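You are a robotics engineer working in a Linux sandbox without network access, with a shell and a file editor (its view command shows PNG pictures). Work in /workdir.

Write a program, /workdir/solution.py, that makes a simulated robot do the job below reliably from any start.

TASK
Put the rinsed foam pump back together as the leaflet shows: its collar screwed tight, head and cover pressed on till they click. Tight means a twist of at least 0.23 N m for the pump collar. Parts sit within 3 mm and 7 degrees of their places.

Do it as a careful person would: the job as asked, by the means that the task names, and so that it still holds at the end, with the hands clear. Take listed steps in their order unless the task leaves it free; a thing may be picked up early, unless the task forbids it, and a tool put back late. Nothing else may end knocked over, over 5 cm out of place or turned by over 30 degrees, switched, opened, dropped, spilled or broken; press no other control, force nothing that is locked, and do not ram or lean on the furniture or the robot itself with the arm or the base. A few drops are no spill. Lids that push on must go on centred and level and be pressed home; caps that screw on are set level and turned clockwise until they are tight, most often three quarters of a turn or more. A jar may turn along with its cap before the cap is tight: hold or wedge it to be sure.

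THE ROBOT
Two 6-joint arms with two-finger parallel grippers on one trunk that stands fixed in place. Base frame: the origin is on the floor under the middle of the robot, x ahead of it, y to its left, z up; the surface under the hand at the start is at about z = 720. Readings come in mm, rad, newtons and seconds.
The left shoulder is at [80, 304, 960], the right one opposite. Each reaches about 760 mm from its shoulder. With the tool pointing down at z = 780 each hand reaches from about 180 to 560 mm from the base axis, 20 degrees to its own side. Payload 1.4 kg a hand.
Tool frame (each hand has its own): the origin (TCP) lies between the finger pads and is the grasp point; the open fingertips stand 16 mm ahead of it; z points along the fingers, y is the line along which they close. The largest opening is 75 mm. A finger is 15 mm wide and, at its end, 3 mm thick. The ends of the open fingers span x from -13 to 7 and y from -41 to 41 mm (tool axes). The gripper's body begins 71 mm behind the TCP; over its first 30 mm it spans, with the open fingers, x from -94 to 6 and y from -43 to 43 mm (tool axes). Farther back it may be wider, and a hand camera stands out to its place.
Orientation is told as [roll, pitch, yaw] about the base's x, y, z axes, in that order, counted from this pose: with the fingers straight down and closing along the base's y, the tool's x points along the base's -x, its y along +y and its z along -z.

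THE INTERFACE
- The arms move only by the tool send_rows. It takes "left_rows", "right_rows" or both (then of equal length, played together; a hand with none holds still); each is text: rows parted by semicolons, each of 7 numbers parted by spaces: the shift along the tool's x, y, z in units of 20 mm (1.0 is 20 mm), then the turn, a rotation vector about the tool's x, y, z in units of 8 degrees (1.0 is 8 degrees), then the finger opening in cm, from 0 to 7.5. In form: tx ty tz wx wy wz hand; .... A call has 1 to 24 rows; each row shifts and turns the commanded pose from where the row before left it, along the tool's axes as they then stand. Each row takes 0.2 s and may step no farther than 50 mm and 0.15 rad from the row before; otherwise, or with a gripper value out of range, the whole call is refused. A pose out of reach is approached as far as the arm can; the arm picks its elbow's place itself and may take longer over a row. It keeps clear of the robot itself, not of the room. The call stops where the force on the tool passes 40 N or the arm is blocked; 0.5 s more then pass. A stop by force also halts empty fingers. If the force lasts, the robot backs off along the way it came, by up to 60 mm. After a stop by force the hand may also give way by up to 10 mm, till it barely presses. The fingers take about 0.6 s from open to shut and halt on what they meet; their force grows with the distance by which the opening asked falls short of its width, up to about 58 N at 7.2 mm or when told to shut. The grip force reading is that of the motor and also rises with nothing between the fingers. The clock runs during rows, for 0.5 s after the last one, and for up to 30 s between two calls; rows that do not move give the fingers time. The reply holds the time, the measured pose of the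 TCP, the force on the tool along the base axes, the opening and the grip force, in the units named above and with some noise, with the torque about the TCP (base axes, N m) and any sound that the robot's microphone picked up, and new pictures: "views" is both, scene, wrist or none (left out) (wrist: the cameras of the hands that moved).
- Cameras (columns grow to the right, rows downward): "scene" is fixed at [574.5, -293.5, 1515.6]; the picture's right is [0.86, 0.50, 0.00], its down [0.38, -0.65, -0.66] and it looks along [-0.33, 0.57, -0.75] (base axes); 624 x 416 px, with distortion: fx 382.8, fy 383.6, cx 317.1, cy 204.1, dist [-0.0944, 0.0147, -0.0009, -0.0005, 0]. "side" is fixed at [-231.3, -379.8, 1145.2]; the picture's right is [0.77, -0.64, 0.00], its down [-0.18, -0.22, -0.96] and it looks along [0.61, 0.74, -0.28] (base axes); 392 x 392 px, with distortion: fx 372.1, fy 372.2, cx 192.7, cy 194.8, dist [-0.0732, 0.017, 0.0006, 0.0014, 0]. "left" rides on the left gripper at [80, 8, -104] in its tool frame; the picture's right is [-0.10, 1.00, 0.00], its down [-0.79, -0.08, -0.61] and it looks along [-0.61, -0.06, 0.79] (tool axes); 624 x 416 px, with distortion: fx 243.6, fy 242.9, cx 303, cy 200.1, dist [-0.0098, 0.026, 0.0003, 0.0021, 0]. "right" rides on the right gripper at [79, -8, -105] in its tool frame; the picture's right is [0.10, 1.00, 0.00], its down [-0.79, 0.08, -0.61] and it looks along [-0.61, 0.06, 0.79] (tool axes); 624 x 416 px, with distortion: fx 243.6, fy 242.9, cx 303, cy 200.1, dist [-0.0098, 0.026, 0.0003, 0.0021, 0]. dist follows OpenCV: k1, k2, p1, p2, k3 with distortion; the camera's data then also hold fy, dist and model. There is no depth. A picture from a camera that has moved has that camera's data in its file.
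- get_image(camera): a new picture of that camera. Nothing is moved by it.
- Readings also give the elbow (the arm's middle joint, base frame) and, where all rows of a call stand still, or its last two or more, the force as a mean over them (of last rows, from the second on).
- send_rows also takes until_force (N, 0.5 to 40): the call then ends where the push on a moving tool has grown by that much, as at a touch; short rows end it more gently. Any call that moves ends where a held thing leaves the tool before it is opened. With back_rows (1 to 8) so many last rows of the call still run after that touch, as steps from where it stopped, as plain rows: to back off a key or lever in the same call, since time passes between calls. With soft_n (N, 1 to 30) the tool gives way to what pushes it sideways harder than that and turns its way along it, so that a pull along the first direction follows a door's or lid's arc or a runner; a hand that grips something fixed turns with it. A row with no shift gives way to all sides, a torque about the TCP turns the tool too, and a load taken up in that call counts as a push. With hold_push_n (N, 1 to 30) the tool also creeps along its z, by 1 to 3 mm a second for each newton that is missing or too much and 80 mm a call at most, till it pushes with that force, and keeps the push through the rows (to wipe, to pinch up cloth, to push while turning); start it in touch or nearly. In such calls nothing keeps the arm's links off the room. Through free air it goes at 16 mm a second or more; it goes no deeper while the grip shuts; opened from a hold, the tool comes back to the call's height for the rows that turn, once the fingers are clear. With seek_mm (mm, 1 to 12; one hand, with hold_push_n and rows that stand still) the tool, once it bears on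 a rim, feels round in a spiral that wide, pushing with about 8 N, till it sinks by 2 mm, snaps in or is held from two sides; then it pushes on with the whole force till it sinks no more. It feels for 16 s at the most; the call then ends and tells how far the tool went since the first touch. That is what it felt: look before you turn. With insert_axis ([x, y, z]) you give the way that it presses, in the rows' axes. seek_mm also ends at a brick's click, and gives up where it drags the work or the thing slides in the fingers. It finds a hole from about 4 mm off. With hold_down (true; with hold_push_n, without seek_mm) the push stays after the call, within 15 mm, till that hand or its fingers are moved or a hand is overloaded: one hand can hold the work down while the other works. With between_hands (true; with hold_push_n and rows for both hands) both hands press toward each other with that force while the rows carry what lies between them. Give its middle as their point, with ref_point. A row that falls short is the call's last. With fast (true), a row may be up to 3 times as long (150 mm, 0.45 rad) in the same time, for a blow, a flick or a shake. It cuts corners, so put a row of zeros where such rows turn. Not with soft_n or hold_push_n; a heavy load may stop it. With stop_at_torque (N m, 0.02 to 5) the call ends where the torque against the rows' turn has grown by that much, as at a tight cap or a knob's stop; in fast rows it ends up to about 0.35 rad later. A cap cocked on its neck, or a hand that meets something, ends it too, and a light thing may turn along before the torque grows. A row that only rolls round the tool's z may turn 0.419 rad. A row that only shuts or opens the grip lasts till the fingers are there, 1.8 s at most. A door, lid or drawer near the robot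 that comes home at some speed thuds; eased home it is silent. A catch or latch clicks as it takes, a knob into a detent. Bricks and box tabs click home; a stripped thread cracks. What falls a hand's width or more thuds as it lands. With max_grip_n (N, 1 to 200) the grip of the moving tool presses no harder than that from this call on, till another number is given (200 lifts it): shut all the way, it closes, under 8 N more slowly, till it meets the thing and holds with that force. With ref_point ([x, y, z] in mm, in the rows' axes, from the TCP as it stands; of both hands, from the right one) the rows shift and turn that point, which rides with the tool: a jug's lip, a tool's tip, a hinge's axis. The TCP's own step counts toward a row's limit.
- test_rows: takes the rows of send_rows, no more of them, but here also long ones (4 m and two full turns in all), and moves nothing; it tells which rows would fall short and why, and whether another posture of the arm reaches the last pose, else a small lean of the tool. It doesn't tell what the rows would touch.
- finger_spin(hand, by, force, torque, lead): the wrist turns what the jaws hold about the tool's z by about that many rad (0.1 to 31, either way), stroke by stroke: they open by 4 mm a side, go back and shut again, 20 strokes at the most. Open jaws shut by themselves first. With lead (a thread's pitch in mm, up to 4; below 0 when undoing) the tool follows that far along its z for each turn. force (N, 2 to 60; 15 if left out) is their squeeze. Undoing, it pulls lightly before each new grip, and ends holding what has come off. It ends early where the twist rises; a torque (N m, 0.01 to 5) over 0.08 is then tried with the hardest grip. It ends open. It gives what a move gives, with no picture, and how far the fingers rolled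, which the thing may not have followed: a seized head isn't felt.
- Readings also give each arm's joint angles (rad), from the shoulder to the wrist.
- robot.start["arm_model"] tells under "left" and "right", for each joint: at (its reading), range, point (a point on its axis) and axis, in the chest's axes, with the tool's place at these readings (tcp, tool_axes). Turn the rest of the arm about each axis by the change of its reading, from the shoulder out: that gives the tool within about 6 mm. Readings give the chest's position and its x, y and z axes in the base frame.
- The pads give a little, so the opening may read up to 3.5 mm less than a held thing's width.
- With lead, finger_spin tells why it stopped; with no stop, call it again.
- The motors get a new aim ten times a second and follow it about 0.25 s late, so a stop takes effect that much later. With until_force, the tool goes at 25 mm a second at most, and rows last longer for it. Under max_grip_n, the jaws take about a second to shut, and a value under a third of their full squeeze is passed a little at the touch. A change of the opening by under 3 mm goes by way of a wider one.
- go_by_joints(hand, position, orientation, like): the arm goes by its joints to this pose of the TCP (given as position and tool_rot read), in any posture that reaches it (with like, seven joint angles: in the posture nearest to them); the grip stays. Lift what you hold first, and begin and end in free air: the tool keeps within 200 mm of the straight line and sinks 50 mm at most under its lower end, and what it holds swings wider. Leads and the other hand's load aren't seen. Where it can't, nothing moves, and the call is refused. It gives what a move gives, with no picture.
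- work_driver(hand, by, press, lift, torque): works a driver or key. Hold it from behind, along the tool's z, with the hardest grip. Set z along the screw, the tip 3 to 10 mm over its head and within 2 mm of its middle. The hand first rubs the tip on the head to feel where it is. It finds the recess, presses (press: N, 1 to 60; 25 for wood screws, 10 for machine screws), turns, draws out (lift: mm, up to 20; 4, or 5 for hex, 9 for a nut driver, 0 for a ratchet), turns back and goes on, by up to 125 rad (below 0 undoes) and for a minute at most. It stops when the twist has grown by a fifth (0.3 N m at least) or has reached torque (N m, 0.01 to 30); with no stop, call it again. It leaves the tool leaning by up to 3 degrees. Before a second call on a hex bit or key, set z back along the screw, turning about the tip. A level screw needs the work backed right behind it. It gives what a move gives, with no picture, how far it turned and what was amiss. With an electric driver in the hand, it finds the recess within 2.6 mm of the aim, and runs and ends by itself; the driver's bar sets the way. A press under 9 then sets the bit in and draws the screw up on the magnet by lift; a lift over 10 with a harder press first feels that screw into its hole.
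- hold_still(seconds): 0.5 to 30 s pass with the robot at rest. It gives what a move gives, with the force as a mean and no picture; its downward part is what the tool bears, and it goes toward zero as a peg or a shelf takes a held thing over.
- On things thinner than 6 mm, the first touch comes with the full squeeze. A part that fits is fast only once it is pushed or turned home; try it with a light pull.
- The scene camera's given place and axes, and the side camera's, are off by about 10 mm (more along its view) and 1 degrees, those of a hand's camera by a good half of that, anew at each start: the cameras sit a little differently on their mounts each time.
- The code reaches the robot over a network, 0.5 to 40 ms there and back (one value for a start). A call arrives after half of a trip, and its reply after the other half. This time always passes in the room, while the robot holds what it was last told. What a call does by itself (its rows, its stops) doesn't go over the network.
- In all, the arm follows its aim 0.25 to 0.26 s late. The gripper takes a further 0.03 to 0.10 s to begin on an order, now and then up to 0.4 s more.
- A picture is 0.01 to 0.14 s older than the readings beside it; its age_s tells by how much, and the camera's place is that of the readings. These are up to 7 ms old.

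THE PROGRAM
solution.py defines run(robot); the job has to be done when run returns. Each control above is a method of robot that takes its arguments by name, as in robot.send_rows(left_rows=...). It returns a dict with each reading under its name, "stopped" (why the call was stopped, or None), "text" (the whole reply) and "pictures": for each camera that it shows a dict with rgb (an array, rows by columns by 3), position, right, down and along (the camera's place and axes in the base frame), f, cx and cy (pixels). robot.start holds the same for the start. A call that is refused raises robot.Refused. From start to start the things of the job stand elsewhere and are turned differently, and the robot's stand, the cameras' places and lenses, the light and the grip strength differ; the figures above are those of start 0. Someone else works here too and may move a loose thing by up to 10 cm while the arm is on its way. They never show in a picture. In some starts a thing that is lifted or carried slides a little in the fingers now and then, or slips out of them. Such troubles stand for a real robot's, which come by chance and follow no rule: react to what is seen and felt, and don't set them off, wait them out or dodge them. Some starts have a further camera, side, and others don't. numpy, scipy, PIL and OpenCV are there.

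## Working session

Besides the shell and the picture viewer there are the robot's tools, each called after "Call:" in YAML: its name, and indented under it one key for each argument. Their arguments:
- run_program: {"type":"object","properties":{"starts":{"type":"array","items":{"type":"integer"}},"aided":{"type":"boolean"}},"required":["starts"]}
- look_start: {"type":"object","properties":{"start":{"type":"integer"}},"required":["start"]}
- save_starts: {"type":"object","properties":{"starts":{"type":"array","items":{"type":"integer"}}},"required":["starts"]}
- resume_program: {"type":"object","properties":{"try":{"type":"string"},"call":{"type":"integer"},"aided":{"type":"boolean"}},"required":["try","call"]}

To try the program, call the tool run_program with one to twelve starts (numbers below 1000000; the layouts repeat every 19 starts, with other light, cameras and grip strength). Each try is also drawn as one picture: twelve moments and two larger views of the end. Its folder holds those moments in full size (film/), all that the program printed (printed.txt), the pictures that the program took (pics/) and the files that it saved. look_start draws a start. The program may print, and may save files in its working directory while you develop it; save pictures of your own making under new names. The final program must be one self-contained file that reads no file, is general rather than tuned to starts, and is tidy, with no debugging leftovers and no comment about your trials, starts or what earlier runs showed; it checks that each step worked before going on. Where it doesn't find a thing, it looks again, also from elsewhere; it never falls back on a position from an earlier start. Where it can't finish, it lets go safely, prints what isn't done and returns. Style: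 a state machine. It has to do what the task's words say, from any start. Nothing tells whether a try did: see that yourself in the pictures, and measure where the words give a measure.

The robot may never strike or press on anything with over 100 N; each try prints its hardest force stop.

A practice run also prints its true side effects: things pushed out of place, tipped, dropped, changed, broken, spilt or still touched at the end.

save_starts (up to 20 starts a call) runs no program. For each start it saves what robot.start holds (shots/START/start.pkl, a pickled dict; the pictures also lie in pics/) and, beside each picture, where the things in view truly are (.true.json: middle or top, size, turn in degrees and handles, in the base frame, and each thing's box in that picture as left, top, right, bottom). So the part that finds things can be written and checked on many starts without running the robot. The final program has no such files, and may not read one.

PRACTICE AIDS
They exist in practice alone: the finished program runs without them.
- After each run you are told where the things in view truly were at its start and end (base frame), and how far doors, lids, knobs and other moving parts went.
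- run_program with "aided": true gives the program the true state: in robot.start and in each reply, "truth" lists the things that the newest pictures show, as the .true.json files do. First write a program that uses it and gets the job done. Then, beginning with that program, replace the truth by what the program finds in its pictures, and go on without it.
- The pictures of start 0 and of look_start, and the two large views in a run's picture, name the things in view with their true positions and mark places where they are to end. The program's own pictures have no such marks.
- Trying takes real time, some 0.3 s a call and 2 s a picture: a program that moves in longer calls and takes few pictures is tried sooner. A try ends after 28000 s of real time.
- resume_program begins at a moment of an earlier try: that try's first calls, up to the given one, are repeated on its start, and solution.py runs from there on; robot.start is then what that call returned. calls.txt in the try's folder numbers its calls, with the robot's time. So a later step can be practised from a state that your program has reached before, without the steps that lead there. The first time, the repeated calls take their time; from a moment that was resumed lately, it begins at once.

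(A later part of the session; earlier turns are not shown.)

```bash
cd /workdir/dev/src; cat 4_room.py 5_arm.py
```

```text
# ---------------------------------------------------------------- the room

def block(origin, axes, low, high):
    low, high = np.array(low, float), np.array(high, float)
    return origin + axes @ (low + high) / 2, axes, (high - low) / 2


class Room:
    """The parts on the table, and named lists of boxes for all else that the arms must keep clear of."""

    def __init__(self, chest):
        self.parts = {}
        self.blocks = {"robot": [block(chest, np.eye(3), low, high) for low, high in (
            ((-300, -430, -400), (167, 430, -88)), ((-300, -75, -90), (-10, 75, 900)),
            ((0, 240, -90), (122, 360, 40)), ((0, -360, -90), (122, -240, 40)))]}

    def distance(self, points, without=()):
        """From each point to the nearest thing, up to 90 mm."""
        flat = points.reshape(-1, 3)
        nearest = np.full(len(flat), 90.0) if "table" in without else np.minimum(flat[:, 2] - TABLE, 90)
        x, y, z = np.ascontiguousarray(flat.T)

        def within(middle, reach):
            return np.nonzero((z < middle[2] + reach[2]) & (np.abs(x - middle[0]) < reach[0])
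                              & (np.abs(y - middle[1]) < reach[1]))[0]

        for name, blocks in self.blocks.items():
            for middle, axes, half in blocks if name not in without else ():
                near = within(middle, np.abs(axes) @ half + 90)
                out = np.abs(axes.T @ (flat[near] - middle).T) - half[:, None]
                nearest[near] = np.minimum(nearest[near], norm(np.maximum(out, 0).T) + np.minimum(out.max(0), 0))
        for kind, body in self.parts.items():
            if kind not in without:
                near = within(body.middle, np.abs(body.axis) * kind.height / 2 + kind.radius + 90)
                nearest[near] = np.minimum(nearest[near], body.distance(flat[near]))
        return nearest.reshape(points.shape[:-1])

    def in_sight(self, eyes, points, without=()):
        """Whether nothing known stands between eyes and points."""
        way = eyes - points
        reach = np.minimum(np.arange(12, 200, 5.0), norm(way)[..., None])
        lines = np.broadcast_to(points, way.shape)[..., None, :] + reach[..., None] * unit(way)[..., None, :]
        return self.distance(lines, (*without, "table")).min(-1) > 1

    def behind_holder(self, eye, points):
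        hidden = np.zeros(len(points), bool)
        for middle, axes, half in self.blocks.get("holder", ())[2:]:
            start, way = (eye - middle) @ axes, (points - eye) @ axes + 1e-9
            near, far = (-np.sign(way) * half - start) / way, (np.sign(way) * half - start) / way
            hidden |= (near.max(1) < np.minimum(far.min(1), 1)) & (far.min(1) > 0)
        return hidden

    def is_free(self, point, kind):
        """Whether a point is outside all things but the given part, and not in or over an upright one."""
        point = np.r_[point[:2], max(point[2], TABLE + HOLDER_PLATE + 3)]
        inside = [norm(point[:2] - other.middle[:2]) < other.kind.radius + 2
                  for other in self.parts.values() if other.kind is not kind and abs(other.axis[2]) > 0.94]
        return not any(inside) and self.distance(point, (kind, "holder") if kind is PIN else (kind,)) > 0.5

    def has_room_for(self, body):
        return all(self.is_free(body.at(share * body.kind.height), body.kind) for share in (0.4, 0.6, 0.85))


WORK_AREA = (160, -190), (630, 530)


def around(xy, reach):
    return np.maximum(xy[:2] - reach, WORK_AREA[0]), np.minimum(xy[:2] + reach, WORK_AREA[1])


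def spots(views, kind, region):
    """Places on the table where most views show a patch like the part, the likeliest first."""
    (x0, y0), (x1, y1) = region
    xs, ys = np.arange(x0, x1, 3.0), np.arange(y0, y1, 3.0)
    points = grid(xs, ys, [TABLE + min(kind.radius, kind.height / 2) + 3]).reshape(len(xs), len(ys), 3)
    total, weight = 0.0, 0.5
    for view in views:
        pixels = view.project(points)
        seen = sample(view.open, pixels) * np.minimum(1, 300 / norm(points - view.eye)).astype(np.float32) ** 2
        image = sample(view.channel(kind.tint, 1.0), pixels) * seen
        fine, wide = (cv2.GaussianBlur(image, (0, 0), s) / (cv2.GaussianBlur(seen, (0, 0), s) + 1e-3)
                      for s in (kind.radius / 8, 4 + kind.radius / 2.5))
        total, weight = total + seen * np.tanh((fine - wide) / (2 * kind.contrast)), weight + seen
    merit = cv2.GaussianBlur(total / weight, (0, 0), kind.radius / 6)
    while merit.max() > 0:
        xy = points.reshape(-1, 3)[merit.argmax(), :2]
        merit[norm(points[..., :2] - xy) < 12 + kind.radius / 2] = -1
        yield xy


def other_ways(kind, xy):
    """A part lying or upside down, with the bulk of its outline over xy."""
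    heights = np.arange(kind.height)
    areas = np.array([kind.radius_at(h, h) for h in heights]) ** 2
    bulk = areas @ heights / areas.sum() - kind.height / 2
    for slope, level in kind.rests():
        for heading in circle(24) if slope < 2.9 else [] if kind is SPRING else [0.0]:
            axis = np.array([np.sin(slope) * np.cos(heading), np.sin(slope) * np.sin(heading), np.cos(slope)])
            yield Body(kind, np.r_[xy - bulk * axis[:2], TABLE + level], axis)


def nearest_views(views, room, body, count=6):
    ends = np.array([body.at(0), body.middle, body.at(body.kind.height)])
    ends[:, 2] = np.maximum(ends[:, 2], TABLE + 8)
    views = [view for view in views if view.shows(ends).any()]
    if not views:
        return views
    clear = room.in_sight(np.array([view.eye for view in views])[:, None], ends, (body.kind,))
    shown = (clear & [view.shows(ends) for view in views]).sum(1)
    order = np.argsort([norm(view.eye - body.middle) for view in views] - 150 * shown)
    return [views[k] for k in order[:count] if shown[k]]


def refine(views, body):
    """A rough find, fitted to the views and scored anew."""
    spread = (6, 6, 0.7, 0.0002) if abs(body.axis[2]) > 0.99 else (6, 6, 2.5, 0.15)
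    body, = fit(views, [body], [spread], reaches=(3.5, 2.5, 1.5, 1.5))
    return best_shift(views, body, np.zeros((1, 3)))


def standing_ways(room, kind, xy):
    """A part upright at xy: the way it is put ready and, close to the holder, on its plate."""
    by_holder = kind is not PIN and any(norm(np.maximum(np.abs((np.r_[xy, TABLE] - middle) @ axes) - half, 0)) < 12
                                        for middle, axes, half in room.blocks.get("holder", ()))
    return [as_laid_out(kind, xy)] + [standing(kind, xy, HOLDER_PLATE)] * by_holder


def scan(views, room, kind, region):
    """Rough places of a large upright part, the likeliest first."""
    (x0, y0), (x1, y1) = region
    found = []
    for xy in grid(np.arange(x0 + 35, x1 + 35, 70), np.arange(y0 + 35, y1 + 35, 70)):
        near = nearest_views(views, room, standing(kind, xy), 5)
        found.append(best_shift(near, standing(kind, xy), grid(span(36, 4), span(36, 4), [0]), most=30, blur=2.0))
    return [body.middle[:2] for body in sorted(found, key=lambda body: -body.score)]


def search(views, room, kind, region):
    """The best find of a part in a region of the table, or None."""
    def free(places, count):
        places = (xy for xy in places if room.is_free(np.r_[xy, TABLE + kind.radius], kind))
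        return [(xy, nearest_views(views, room, standing(kind, xy))) for xy in islice(places, count)]

    patches, found = free(spots(views, kind, region), 10), []
    shifts = grid(span(18, 2), span(18, 2), [0])
    for xy, near in [] if kind is BARREL else free(scan(views, room, kind, region), 6) if kind in (BOTTLE, COVER) else patches:
        found += filter(room.has_room_for, [best_shift(near, body, shifts) for body in standing_ways(room, kind, xy)])
    if max((body.score for body in found), default=0) < 0.7:
        shifts = grid(span(15, 2.5), span(15, 2.5), [0])
        for xy, near in patches[:4]:
            ways = filter(room.has_room_for, [best_shift(near[:4], body, shifts) for body in other_ways(kind, xy)])
            found += sorted(ways, key=lambda body: -body.score)[:2]
    found = [refine(nearest_views(views, room, body), body) for body in sorted(found, key=lambda b: -b.score)[:4]]
    best = max(found, key=lambda body: body.score + 0.06 * body.upright, default=None)
    return best if best and best.score > {BOTTLE: 0.35, SPRING: 0.6}.get(kind, 0.5) else None


def outline_of(corners, step):
    """Edge points, tangents and outward ways of a flat polygon."""
    corners = np.array(corners, float)
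    found = []
    for a, b in zip(corners, np.roll(corners, -1, 0)):
        along = unit(b - a)
        away = a - corners.mean(0)
        count = max(1, int(norm(b - a) / step))
        found += [(a + f * (b - a), along, unit(away - along * (away @ along))) for f in (np.arange(count) + 0.5) / count]
    return np.array(found).transpose(1, 0, 2)


def best_placing(views, outlines, placings, shifts):
    """Origin and axes at which outlines, each with its tint, fit the views best."""
    best = -np.inf, None, None
    for origin, axes in placings:
        merit = 0
        for edges, tint in outlines:
            placed = edges @ axes.T + np.array([origin, np.zeros(3), np.zeros(3)])[:, None]
            merit = merit + match(views, lambda _: placed, tint, 0.15, shifts, most=40)
        if merit.max() > best[0]:
            best = merit.max(), origin + shifts[merit.argmax()], axes
    return best[1:]


def cage_top():
    """The outlines of the white top of the holder's cage and of the hole in it, in the holder's axes."""
    hole = outline_of([120, 0, 84] + 8.5 * about(2, circle(20))[:, :, 0], 9) * np.array([1, 1, -1])[:, None, None]
    return [(outline_of([(91, -22, 84), (149, -22, 84), (149, 22, 84), (91, 22, 84)], 4), GREY), (hole, GREY)]


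def align(view, holder):
    """Shifts a view's camera so that it sees the holder's cage where the map has it."""
    middle, axes, _ = holder[4]
    found = origin = middle - axes @ [120, 0, 81]
    for steps in (span(10, 1), span(1.2, 0.3)):
        found, _ = best_placing([view], cage_top(), [(found, axes)], grid(steps, steps, steps))
    view.place(view.shift + origin - found)
    view.mask()


def find_holder(views, pin):
    """The holder's plate, its rail with the pin in the middle, and the cage at its end."""
    views = sorted(views, key=lambda view: norm(view.eye - pin.middle))[:7]
    outlines = [(outline_of([(-71, -30, 5), (158, -30, 5), (158, 30, 5), (-71, 30, 5)], 10), GREY), cage_top()[0]]
    origin = np.r_[pin.middle[:2], TABLE]
    _, axes = best_placing(views, outlines, [(origin, about(2, a)) for a in circle(150)], grid([-2, 2], [-2, 2], [0]))
    _, axes = best_placing(views, outlines, [(origin, axes @ about(2, a)) for a in span(0.04, 0.008)], np.zeros((1, 3)))
    return [block(origin, axes, low, high) for low, high in (
        ((-71, -30, -9), (158, 30, HOLDER_PLATE)), ((-65, -12, 0), (69, 12, HOLDER_RAIL)),
        ((91, -22, 0), (96, 22, 84)), ((144, -22, 0), (149, 22, 84)), ((91, -22, 78), (149, 22, 84)),
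        ((91, -22, 0), (149, 22, 12)))]


def find_leaflet(views):
    """The leaflet on its stand, found by the yellow disc on it and then by its edges."""
    slope = about(1, -1.1)
    middle = slope @ [46, -126, 0]
    disc = outline_of(middle + 31 * about(2, circle(30))[:, :, 0] @ slope.T, 20), COLLAR.tint
    sheet = outline_of(np.array([(0, 210, 0), (0, -210, 0), (120, -210, 0), (120, 210, 0)]) @ slope.T, 12), GREY
    places = [(np.r_[xy, TABLE], np.eye(3)) for xy in grid(np.arange(450, 680, 60), np.arange(0, 420, 60))]
    origin, _ = best_placing(views, [disc], places, grid(span(30, 4), span(30, 4), [0]))
    places = [(origin + middle - about(2, a) @ middle, about(2, a)) for a in span(0.15, 0.015)]
    origin, axes = best_placing(views, [disc, sheet], places, grid(span(8, 2), span(8, 2), [0]))
    return [block(origin, axes @ slope, (-5, -214, -150), (302, 214, 4))]


def find_housings(views, rightmost):
    """The row of tall filter housings on the right, and all that stands beyond it."""
    region = (180, -330), (600, min(-90, rightmost - 40))
    shifts = grid(span(18, 2), span(18, 2), [0])
    found = [best_shift(views, standing(HOUSING, xy), shifts) for xy in islice(spots(views, HOUSING, region), 10)]
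    best = max(found, key=lambda body: body.score + 0.002 * body.middle[1])
    edge = best.middle[1] + HOUSING.radius + 6
    return [block(np.zeros(3), np.eye(3), (150, -900, 0), (best.middle[0] + 230, edge, TABLE + HOUSING.height + 4)),
            block(np.zeros(3), np.eye(3), (480, -900, 0), (900, edge - 90, 1100))]


def find_wall(views):
    """The wall on the left, found by the dark gap along the table's edge."""
    ys = np.arange(380, 640, 2.0)
    points = grid(ys, np.arange(240, 460, 8.0), [TABLE])[:, [1, 0, 2]].reshape(len(ys), -1, 3)
    total, weight = 0.0, 1e-3
    for view in views:
        pixels = view.project(points)
        seen = sample(view.open, pixels) * (300 / norm(points - view.eye)) ** 4
        total, weight = total + seen * sample(view.channel(GREY), pixels), weight + seen
    light = total / weight
    dip = np.median(np.minimum(light[:-16], light[16:]) - light[8:-8], 1)
    return [block(np.zeros(3), np.eye(3), (0, ys[8 + dip.argmax()] - 3, 0), (900, 900, 1500))]


# ---------------------------------------------------------------- the arms

class Link:
    """The robot and its latest reply."""

    def __init__(self, robot):
        self.robot, self.reply, self.snaps = robot, robot.start, 0

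    def send(self, **arguments):
        try:
            self.reply = self.robot.send_rows(**arguments)
        except self.robot.Refused as refusal:
            raise Setback(f"a motion was refused: {refusal}") from None
        self.snaps += any(line.startswith("heard") and ("snap" in line or "click" in line)
                          for line in self.reply["text"].splitlines())

    def look(self, *arms):
        self.send(views="wrist", **{arm.name + "_rows": arm.row(np.zeros(3), np.zeros(3)) for arm in arms})
        return [View(self.reply["pictures"][arm.name], arm) for arm in arms]


class Arm:
    """One arm: its readings, its calibration, what it holds (in tool axes) and its motions."""

    def __init__(self, link, room, name):
        self.link, self.room, self.name = link, room, name
        self.side = 1 if name == "left" else -1
        self.base = np.array(link.reply["chest position"]) + [60, 300 * self.side, 0]
        self.parked = self.base + [200, 20 * self.side, 40], facing(0.1 * self.side)
        self.other, self.load, self.held_gap, self.barred = None, [], 0.0, []
        self.error, self.offset = np.zeros(15), np.zeros(3)
        self.opening = min(75.0, self.gap)
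        picture = link.reply["pictures"][name]
        tcp, rot = self.reading()
        axes = np.array([picture["right"], picture["down"], picture["along"]]).T
        self.eye, self.eye_axes = find_mount(picture, rot.T @ (picture["position"] - tcp), rot.T @ axes,
                                             self.side, self.gap)

    def read(self, what):
        return np.array(self.link.reply[self.name + "_" + what], float)

    @property
    def gap(self):
        return max(float(self.read("finger_gap")), 0.0)

    def reading(self):
        return self.read("position"), Rotation.from_euler("xyz", self.read("tool_rot")).as_matrix() @ DOWN

    def joints(self):
        return inverse(self.base, *self.reading())

    def true_pose(self, q, error=None):
        error = self.error if error is None else error
        tcp, rot, _ = forward(self.base, q + joint_error(error, q))
        return tcp + error[9:12] + rot @ error[12:], rot

    def pose(self):
        return self.true_pose(self.joints())

    def solve(self, tcp, rot):
        """The joint readings at which the tool truly has this pose."""
        q = inverse(self.base, tcp - self.error[9:12] - rot @ self.error[12:], rot)
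        return q - joint_error(self.error, q - joint_error(self.error, q))

    def held(self):
        return [body.moved(*self.pose()) for body in self.load]

    def take(self, bodies):
        tcp, rot = self.pose()
        self.load, self.held_gap = [body.moved(-rot.T @ tcp, rot.T) for body in bodies], self.gap

    def faces(self, point):
        """Whether a point is well in view of the hand's camera."""
        tcp, rot = self.pose()
        sight = (point - tcp - rot @ self.eye) @ rot @ self.eye_axes
        return norm(sight) < 290 and unit(sight)[2] > 0.7

    def outline(self):
        """The arm as it stands, in groups of balls whose convex hulls cover it."""
        q = self.joints()
        links = link_balls(forward(self.base, q + joint_error(self.error, q))[2])
        return [carried(balls, *self.pose()) for balls in hand_balls(self.gap)] + [links[2:8], links[7:]]

    def balls(self, q, gap=None, load=()):
        """The arm at some joints, as balls with the margin that each piece needs."""
        finger, thumb, palm, camera = hand_balls(self.gap if gap is None else gap)
        hand = np.vstack([finger, thumb, palm + [0, 0, 0, 4], camera + [0, 0, 0, 5]] + [body.balls() for body in load])
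        links = link_balls(forward(self.base, q + joint_error(self.error, q))[2]) + [0, 0, 0, 8]
        return np.concatenate([links[..., 2:, :], carried(hand, *self.true_pose(q))], -2)

    def clearance(self, q, gap=None, load=(), without=(), beside=None, low=False):
        """The room left round the arm at each row of joints, and to the balls beside, if given.

        With low, being close to the table does not count as long as it is not touched.
        """
        free = np.full(len(q), -100.0)
        good = joint_room(q) > 0.03
        if good.any():
            balls = self.balls(q[good], gap, load)
            space = self.room.distance(balls[..., :3], (*without, "table") if low else without)
            space = np.where(balls[..., 2] - balls[..., 3] < TABLE, np.minimum(space, balls[..., 2] - TABLE), space)
            upper = balls[:, :1, :3] - self.base
            hand = balls[:, 5:, :3] - self.base
            share = np.clip((hand * upper).sum(-1, keepdims=True) / LINKS[0] ** 2, 0, 1)
            space[:, 5:] = np.minimum(space[:, 5:], norm(hand - share * upper) - 46)
            for k in range(0, len(balls), 32) if beside is not None else ():
                apart = (cdist(balls[k:k + 32, :, :3].reshape(-1, 3), beside[:, :3]) - beside[:, 3]).min(1)
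                space[k:k + 32] = np.minimum(space[k:k + 32], apart.reshape(-1, space.shape[1]))
            free[good] = (space - balls[..., 3]).min(1)
        return free

    def shuns(self, q):
        """For each row of joints, how often the arm has failed to get to about there."""
        return (np.abs(q[..., None, :] - np.reshape(self.barred, (-1, 6))).max(-1) < 0.15).sum(-1)

    def row(self, shift, rotation):
        return " ".join(f"{v:.4f}" for v in (*shift / 20, *np.degrees(rotation) / 8, self.opening / 10))

    def play(self, tcps, rots, **options):
        """Runs through read poses. False where a stop that the options asked for ended it early."""
        tcp, rot = self.reading()
        rows = []
        for next_tcp, next_rot in zip(tcps, rots):
            rows.append(self.row(rot.T @ (next_tcp - tcp), turn_vector(rot.T @ next_rot)))
            tcp, rot = next_tcp, next_rot
        for first in range(0, len(rows), 24):
            self.link.send(**{self.name + "_rows": ";".join(rows[first:first + 24])}, **options)
            if self.load and not self.holds():
                raise Setback(f"the {self.load[0].kind.name} left the fingers")
            if "out of reach" in self.link.reply["text"]:
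                self.barred.append(inverse(self.base, tcp, rot))
                raise Setback(f"the {self.name} arm could not get there")
            if self.link.reply["stopped"]:
                if "until_force" in options or "stop_at_torque" in options:
                    return False
                raise Setback(self.link.reply["stopped"])
        return True

    def holds(self):
        return self.gap > max(0.6 * self.held_gap - 0.5, 0.6)

    @staticmethod
    def eased(steps):
        share = np.linspace(0, 1, 2 + int(1.5 * steps))[1:, None]
        return share * share * (3 - 2 * share)

    def line(self, tcp, rot=None, step=20, **options):
        """Goes straight to a pose. Each call also makes up for what the last one fell short."""
        q = self.solve(tcp, self.pose()[1] if rot is None else rot)
        if joint_room(q) < -0.05:
            raise Setback(f"a pose is out of the {self.name} arm's reach")
        (start, start_rot), (end, end_rot, _) = self.reading(), forward(self.base, q)
        rotation = turn_vector(start_rot.T @ end_rot)
        share = self.eased(max(norm(end - start) / step, norm(rotation) / min(0.13, step / 100)))
        return self.play(start + share * (end - start), start_rot @ turn(share * rotation), **options)

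    def settle(self, tcp, rot, within=1.2):
        """Makes up for sag and friction, but does not go on pushing against something."""
        rest = self.read("ft_force")
        for _ in range(3):
            if norm(self.pose()[0] - tcp) < within or norm(self.read("ft_force") - rest) > 7:
                break
            self.line(tcp, rot, step=8)

    def nudge(self, shift):
        """A small shift in a single row, which scatters less than a longer motion does."""
        tcp, rot = self.reading()
        self.play([tcp + rot @ self.pose()[1].T @ shift], [rot])

    def twist(self, angle):
        """Turns the hand about the plumb line through what it pinches."""
        tcp, rot = self.pose()
        rotation = rot.T @ (angle * UP)
        pinch = np.array([0, 0, PINCH_DEPTH])
        self.link.send(**{self.name + "_rows": self.row(pinch - turn(rotation) @ pinch, rotation)})

    def swing(self, goal):
        """Goes to some joints with all of them turning evenly."""
        start = self.joints()
        tcps, rots, _ = forward(self.base, start + np.linspace(0, 1, 21)[:, None] * (goal - start))
        turns = norm(turn_vector(rots[1:] @ rots[:-1].transpose(0, 2, 1)))
        steps = 20 * max(norm(np.diff(tcps, axis=0)).max() / (25 if self.load else 40), turns.max() / 0.14)
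        self.play(*forward(self.base, start + self.eased(steps) * (goal - start))[:2])

    def travel(self, tcp, rot):
        """Goes to a pose by a way that keeps clear of everything."""
        goal = self.solve(tcp, rot)
        if np.abs(goal - self.joints()).max() > 0.015:
            for q in self.route(self.joints(), goal):
                self.swing(q)

    def route(self, start, goal):
        """Joints to pass from start to goal: the cheapest way through a web whose legs are checked as needed."""
        beside = self.other.balls(self.other.joints(), load=self.other.load)
        ends = np.array([start, goal])
        end_free, end_tcps = self.clearance(ends, None, self.load, (), beside), self.true_pose(ends)[0]
        if end_free[1] < min(-6, end_free[0]):
            self.barred.append(goal)
            raise Setback(f"there is no room for the {self.name} arm where it should go")
        near = np.vstack([self.ways_out(q) for q in ends])
        spread = np.random.default_rng(0).normal(0, 0.35, (8,) + near.shape)
        nodes = np.vstack([near, (near + spread).reshape(-1, 6)])
        nodes = np.vstack([ends, nodes[self.clearance(nodes, None, self.load, (), beside) > 2]])
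        costs, checked = cdist(nodes, nodes, "chebyshev") + 0.15, set()
        while len(checked) < 900:
            before = dijkstra(costs, indices=1, return_predecessors=True)[1]
            path = [0]
            while path[-1] != 1 and path[-1] >= 0:
                path.append(before[path[-1]])
            if path[-1] < 0:
                break
            legs = [leg for leg in zip(path, path[1:]) if frozenset(leg) not in checked]
            if not legs:
                return nodes[path[1:]]
            for a, b in legs:
                way = np.linspace(nodes[a], nodes[b], 3 + int(costs[a, b] / 0.05))
                wanted = np.minimum(20, (end_free + 0.3 * norm(self.true_pose(way)[0][:, None] - end_tcps)).min(1) - 1)
                free = self.clearance(way, None, self.load, (), beside)
                blocked = ((free - np.minimum(wanted, 0.5 * wanted)).min() < -1 or free[1:-1].min() < -50
                           or self.shuns(way[cdist(way, ends, "chebyshev").min(1) > 0.3]).any())
                costs[a, b] = costs[b, a] = np.inf if blocked else costs[a, b] + 0.3 * max((wanted - free).max(), 0)
                checked.add(frozenset((a, b)))
        self.barred.append(goal)
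        raise Setback(f"the {self.name} arm has no clear way")

    def ways_out(self, q):
        """Joints to pass on leaving q: above it, behind it, and drawn in toward the shoulder."""
        tcp, rot = self.true_pose(q)
        drawn_in = np.array([q[0], -0.15, 0.15, 0.0, 0.0, q[5]])
        back = tcp + np.array([30 * UP, 70 * UP, 140 * UP, -50 * rot[:, 2], -90 * rot[:, 2] + 30 * UP,
                               90 * unit((self.base - tcp) * [1, 1, 0]) + 30 * UP])
        return np.vstack([self.solve(back, np.array([rot] * len(back))), (q + drawn_in) / 2, drawn_in])

    def park(self):
        self.travel(*self.parked)

    def grip(self, opening, squeeze=None):
        self.opening = float(np.clip(opening, 0, 75))
        options = {"max_grip_n": squeeze} if squeeze else {}
        self.link.send(**{self.name + "_rows": self.row(np.zeros(3), np.zeros(3))}, **options)
```

```bash
cd /workdir/dev/src; cat 6_plans.py
```

```text
# ---------------------------------------------------------------- planning

PINCH_DEPTH = 10.0
APPROACH = 45.0
CAMERA_PITCH = 0.658
WORK_SPOT = np.array([335.0, 150.0])


def ease(arm, tcps, rots, gap, without=(), beside=None):
    """How freely an arm can take each series of poses (last axis): up to 2, and -inf where it cannot."""
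    q = arm.solve(tcps, np.broadcast_to(rots, tcps.shape + (3,)))
    merit = np.minimum(joint_room(q).min(-1), 0.45) / 0.45
    able, free = merit > 0.12, np.full(merit.shape, 20.0)
    for k in range(q.shape[-2]):
        free[able] = np.minimum(free[able], arm.clearance(q[able, k], gap, (), without, beside, low=True))
        able &= free > 0
    merit += np.sqrt(np.abs(free) / 20) - 1.5 * np.exp(-np.abs(free) / 2.5) - 2 * arm.shuns(q).max(-1)
    return np.where(able, merit, -np.inf)


def way_out(room, body):
    """The sideways shift, mostly none, after which a part can be lifted straight up."""
    sideways = [np.zeros(3)] + [length * unit(way * [1, 1, 0]) + 3 * UP for length in (10, 30, 55, 80)
                                for way in (body.axis, *about(2, circle(12))[:, :, 0])]
    balls = body.balls()[:, :3]
    now = room.distance(balls, (body.kind, "table")).min()
    for shift in sideways:
        steps = np.vstack([np.linspace(0.2, 1, 5)[:, None] * shift, shift + np.arange(6, 100, 6)[:, None] * UP])
        if room.distance(balls + steps[:, None], (body.kind, "table")).min() > min(now, 3) - 1.0:
            return shift
    return sideways[0]


@dataclass
class Grip:
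    """A way to take a part: at the height pinch, with the fingers set aside along the tool's x."""
    arm: Arm
    body: Body
    pinch: float
    play: float
    aside: float = 0.0
    rot: np.ndarray = None
    merit: float = 0.0

    @property
    def width(self):
        return self.body.kind.width_at(self.pinch)

    @property
    def opening(self):
        return min(self.width + self.play, 75)

    @property
    def tcp(self):
        """Raised where the fingertips would touch the table."""
        tcp = self.body.at(self.pinch) + self.rot @ [self.aside, 0, -PINCH_DEPTH]
        tips = carried(np.vstack(hand_balls(self.opening)[:2]), tcp, self.rot)
        return tcp + UP * np.maximum(TABLE + 1.2 - (tips[..., 2] - tips[..., 3]).min(-1), 0)[..., None]

    @property
    def load(self):
        return self.body.moved(-self.rot.T @ self.tcp, self.rot.T)

    def on(self, body):
        return replace(self, body=body, rot=swing_onto(self.body.axis, body.axis) @ self.rot)

    def leanings(self, nozzle):
        """This grip at its best for each lean of the fingers against the part's axis."""
        body = self.body
        heading, lean = grid(circle(36), span(np.pi, 0.15)).T
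        rot = frame(body.axis) @ facing(heading, lean)
        keep = (np.abs(rot[:, 2, 1]) < 0.2) & (rot[:, 2, 2] < -0.3)
        rot, lean = rot[keep], lean[keep]
        tcp, out = replace(self, rot=rot).tcp, way_out(self.arm.room, body)
        shut = carried(np.vstack(hand_balls(self.width + 1.5)), tcp, rot)
        poses = np.stack([tcp, *(tcp - back * rot[:, :, 2] for back in (APPROACH / 2, APPROACH))], 1)
        merit = np.minimum(ease(self.arm, poses, rot[:, None], self.opening, (body.kind,)),
                           ease(self.arm, tcp[:, None] + out + np.array([0 * UP, 25 * UP, 50 * UP]), rot[:, None],
                                self.width, (body.kind,)))
        merit -= 2 * np.abs(rot[:, 2, 1]) + 0.5 * (1 + rot[:, 2, 2]) + 1.5 * np.abs(np.sin(lean)) * body.upright
        if nozzle is not None:
            merit -= 4 * np.maximum(np.abs(rot[:, :, 1] @ nozzle) - 0.3, 0)
        able = merit > -np.inf
        merit[able] -= 1.5 * ~self.arm.room.in_sight(poses[able, 1] + rot[able] @ self.arm.eye, body.at(self.pinch), (body.kind,))
        merit[(body.distance(shut[..., :3]) - shut[..., 3]).min(1) < 0] = -np.inf
        best = [np.nonzero(lean == value)[0][merit[lean == value].argmax()] for value in np.unique(lean)]
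        return [replace(self, rot=rot[k], merit=self.merit + merit[k]) for k in best if merit[k] > -np.inf]


def placings(arm, load, width, goal, rise):
    """Merits, TCPs and tool axes for bringing a held part down to goal from rise above it.

    Where the opened fingers would meet the pump, the poses end that much higher.
    """
    rot = turn(circle(36)[:, None] * goal.axis) @ frame(goal.axis) @ frame(load.axis).T
    tcp = goal.middle - rot @ load.middle
    gap, without, lift = width + 8, (load.kind,), 0.0
    if goal.upright and goal.at(0)[2] > TABLE + 10:
        fingers, lifts = carried(np.vstack(hand_balls(gap)[:2]), tcp[0], rot[0]), np.arange(0, 60, 0.5)
        free = (arm.room.distance(fingers[:, :3] + lifts[:, None, None] * UP, without) - fingers[:, 3]).min(1)
        lift = lifts[free < 1.5].max(initial=-0.5) + 0.5
    tcp = tcp + lift * UP
    merit = ease(arm, tcp[:, None] + np.array([4, 25, max(rise - lift, 50)])[:, None] * UP, rot[:, None], gap, without)
    return merit - 5 * np.abs(rot[:, 2, 1]), tcp, rot


def best_grip(arms, body, pinches, goals, rise, nozzle=None):
    """The best grip that leads to one of the goals (pairs of merit and Body), and that goal.

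    Narrower openings and grips beside the part's middle are tried where the room is tight.
    """
    best = -np.inf, None, None
    ends = [body] + [replace(body, axis=-body.axis)] * (body.kind is SPRING and not body.upright)
    for play, aside, cost in ((22, 0, 0.0), (22, -3, 0.3), (11, 0, 0.5), (11, -3, 0.8), (11, 3, 0.9)):
        for arm, end, pinch in product(arms, ends, pinches):
            handicap = cost + 0.5 * (arm.side < 0)
            if best[0] > max((worth for worth, _ in goals), default=-9) + 3.4 - handicap:
                continue
            grips = Grip(arm, end, pinch, play, aside, merit=-handicap).leanings(nozzle)
            for grip, (worth, goal) in product(sorted(grips, key=lambda grip: -grip.merit), goals):
                if grip.merit + worth + 2 > best[0]:
                    total = grip.merit + worth + placings(arm, grip.load, grip.width, goal, rise)[0].max()
                    best = max(best, (total, grip, goal), key=lambda option: option[0])
    return best


def spot_merit(room, kind, xy):
    """How good places are for setting a part down: clear of other things, and handy for both arms."""
    points = np.c_[xy, np.full(len(xy), TABLE + 15)]
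    free = room.distance(points, (kind, "table")) - kind.radius
    return np.minimum(free, 55) / 30 - 3 * (free < 12) - (norm(xy - WORK_SPOT) / 130) ** 2


def free_spots(room, kind, count):
    xy = grid(np.arange(250, 450, 10), np.arange(-40, 340, 10))
    merit = spot_merit(room, kind, xy)
    for _ in range(count):
        yield merit.max(), xy[merit.argmax()]
        merit[norm(xy - xy[merit.argmax()]) < 50] = -np.inf


def waysides(arms, body, seat, rise):
    """Merits and poses in which a part may be set down, to be taken from there in a better grip."""
    room, kind = arms[0].room, body.kind
    spots = list(free_spots(room, kind, 4))
    found = [(merit + 3, standing(kind, xy)) for merit, xy in spots if kind.stands]
    lying = []
    for merit, xy in spots if seat and not body.upright else ():
        for rest in list(other_ways(kind, xy))[::2]:
            if abs(rest.axis[2]) < 0.9 and room.distance(rest.balls()[:, :3], (kind, "table")).min() > 14:
                grips = Grip(arms[0], rest, kind.pinch, 22).leanings(None)
                onward = [grip.merit + placings(grip.arm, grip.load, grip.width, seat, rise)[0].max() for grip in grips]
                lying += [(merit / 2 + max(onward) - 3, rest)] if onward and max(onward) > -np.inf else []
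        if len(lying) > 5:
            break
    return found + sorted(lying, key=lambda option: -option[0])[:8]


def viewpoints(arm, target, rises, distances, without=()):
    """Merits, TCPs, tool axes and sight lines of poses from which the camera sees target beside the fingers."""
    heading, rise, distance, below, aside = grid(circle(24), rises, distances, (0.15, 0.4), (-0.5, 0, 0.5)).T
    sight = np.c_[np.cos(rise) * np.cos(heading), np.cos(rise) * np.sin(heading), -np.sin(rise)]
    eye = target - distance[:, None] * sight
    rot = facing(heading + aside, np.pi / 2 - rise + below - CAMERA_PITCH)
    tcp = eye - rot @ arm.eye
    merit = ease(arm, tcp[:, None], rot[:, None], 75.0) - distance / 120 - 0.2 * np.abs(aside)
    keep = merit > -np.inf
    keep[keep] = arm.clearance(arm.solve(tcp[keep], rot[keep]), 75.0) > 12
    keep[keep] = arm.room.in_sight(eye[keep], target, without)
    return merit[keep], tcp[keep], rot[keep], sight[keep]


def plan_watch(arm, mouth, merits, paths, rots):
    """Which of an arm's paths to take, and a pose from which the other hand then watches from the side."""
    view_merits, view_tcps, view_rots, sights = viewpoints(arm.other, mouth, (0.2, 0.4, 0.6), (150, 180, 215, 260), SEAT)
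    view_joints = arm.other.solve(view_tcps, view_rots)
    coming = np.linspace(arm.other.solve(*arm.other.parked), view_joints, 8, axis=1)[:, 3:-1]
    best = -np.inf, None, None
    for k in np.argsort(-merits)[:24:2]:
        if merits[k] == -np.inf or not len(sights):
            break
        joints = arm.solve(paths[k], np.array([rots[k]] * len(paths[k])))
        beside = arm.balls(joints, arm.gap + 12, arm.load).reshape(-1, 4)
        own_sight = unit((mouth - paths[k, 0] - rots[k] @ arm.eye) * [1, 1, 0])
        across = np.abs(np.cross(own_sight, unit(sights * [1, 1, 0]))[:, 2])
        merit = merits[k] + view_merits + 3 * np.minimum(across, 0.92)
        chosen = np.argsort(-merit)[:400]
        free = arm.other.clearance(view_joints[chosen], 75.0, without=(*SEAT, "table"), beside=beside)
        merit = np.where(free > 14, merit[chosen] + np.minimum(free, 35) / 25, -np.inf)
        chosen, merit = chosen[np.argsort(-merit)[:200:5]], -np.sort(-merit)[:200:5]
        free = arm.other.clearance(coming[chosen].reshape(-1, 6), 75.0, without=(*SEAT, "table"), beside=beside)
        merit += np.minimum(free.reshape(len(chosen), -1).min(1), 0) / 25
        if merit.max() > best[0]:
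            v = chosen[merit.argmax()]
            best = merit.max(), k, (view_tcps[v], view_rots[v])
    if best[1] is None:
        raise Setback("there is no room for both hands at the pump")
    return best[1:]


def plan_insertion(arm, goal, rise, mouth):
    """The inserting hand's last pose, and the pose of the other hand that watches."""
    merits, tcps, rots = placings(arm, arm.load[0], arm.gap, goal, rise)
    top = goal.middle[2] + rise - (rots[0] @ arm.load[0].middle)[2]
    paths = tcps[:, None] + np.linspace(0, max(top - tcps[0, 2], 50), 3)[:, None] * UP
    k, watch = plan_watch(arm, mouth, merits, paths, rots)
    return (tcps[k], rots[k]), watch


def collar_poses(xy, yaws, lift=0.0, lean=0.0):
    rot = facing(yaws, lean)
    return np.r_[xy[:2], TABLE + SEAT[COLLAR] + 3 + COLLAR.pinch + lift] - PINCH_DEPTH * rot[..., 2], rot


def stroke_range(arm, xy):
    """The widest run of yaws through which a hand can turn the collar, from the highest down."""
    yaws = np.arctan2(*(xy - arm.base[:2])[::-1]) - span(2.4, 0.07)
    tcp, rot = collar_poses(xy, yaws)
    able = ease(arm, tcp[:, None] + np.array([0 * UP, 45 * UP]), rot[:, None], 75.0, SEAT) > 0.9
    runs = np.split(np.arange(len(yaws)), np.nonzero(np.diff(able))[0] + 1)
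    return yaws[max(runs, key=lambda run: able[run].sum())] if able.any() else yaws[:0]


HOLD_HEIGHT, HOLD_APPROACH, HOLD_TURN = 42.0, 60.0, 0.6


@dataclass
class Hold:
    """How one hand holds the bottle, at xy and lift over the table, while the other turns the collar.

    The turning hand leans by lean, takes the collar at first_yaw and starts each stroke at yaw.
    """
    xy: np.ndarray
    lift: float
    rot: np.ndarray
    first_yaw: float
    yaw: float
    lean: float
    down: tuple = None


def plan_hold(turner, spot):
    """The merit of the best Hold, and that Hold. There is room for both hands only with the pump lifted."""
    holder, best = turner.other, (-np.inf, None)
    heading, lean = grid(circle(36), (1.3, 1.4, 1.5)).T
    rots, tilts, yaws = facing(heading, lean), np.array([0, -0.25, -0.5]), circle(36)
    tcp, rot = collar_poses(spot, yaws, 0, tilts[:, None])
    taking = ease(turner, np.stack([tcp, tcp - 40 * rot[..., 2], tcp + 80 * UP], -2), rot[..., None, :, :], 72.0, PUMP_BELOW_MESH)
    for xy, lift in product((spot, *grid((330, 390), (80, 160))), (50, 80, 130)):
        worth = -lift / 150 - norm(xy - spot) / 150
        if worth + 6 < best[0]:
            continue
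        tcps = np.r_[xy, TABLE + lift + HOLD_HEIGHT] - np.array([4, HOLD_APPROACH])[:, None] * rots[:, None, :, 2]
        merits = worth + ease(holder, tcps, rots[:, None], 75.0, PUMP_BELOW_MESH)
        merits[holder.clearance(holder.solve(tcps[:, 0], rots), 75.0, without=PUMP_BELOW_MESH) < 4] = -np.inf
        for k in np.argsort(-merits)[:8]:
            if merits[k] + 4 <= best[0]:
                break
            middle, tilt = grid(heading[k] + span(0.6, 0.3), tilts).T
            tcp, rot = collar_poses(xy, middle[:, None] + [HOLD_TURN / 2, 0, -HOLD_TURN / 2], lift, tilt[:, None])
            beside = holder.balls(holder.solve(tcps[k, 0], rots[k]), 75.0)
            free = turner.clearance(turner.solve(tcp, rot).reshape(-1, 6), 62.0, (), PUMP_BELOW_MESH, beside)
            free = free.reshape(-1, 3).min(1)
            merit = merits[k] + ease(turner, tcp, rot, 62.0, PUMP_BELOW_MESH) + np.minimum(free, 30) / 15 + tilt
            merit += np.tile(np.minimum(taking.max(1) - 1.5, 0), len(merit) // len(tilts))
            merit[free < 10] = -np.inf
            j = merit.argmax()
            if merit[j] > best[0]:
                best = merit[j], Hold(xy, lift, rots[k], yaws[taking[j % len(tilts)].argmax()],
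                                      middle[j] + HOLD_TURN / 2, tilt[j])
    return best
```

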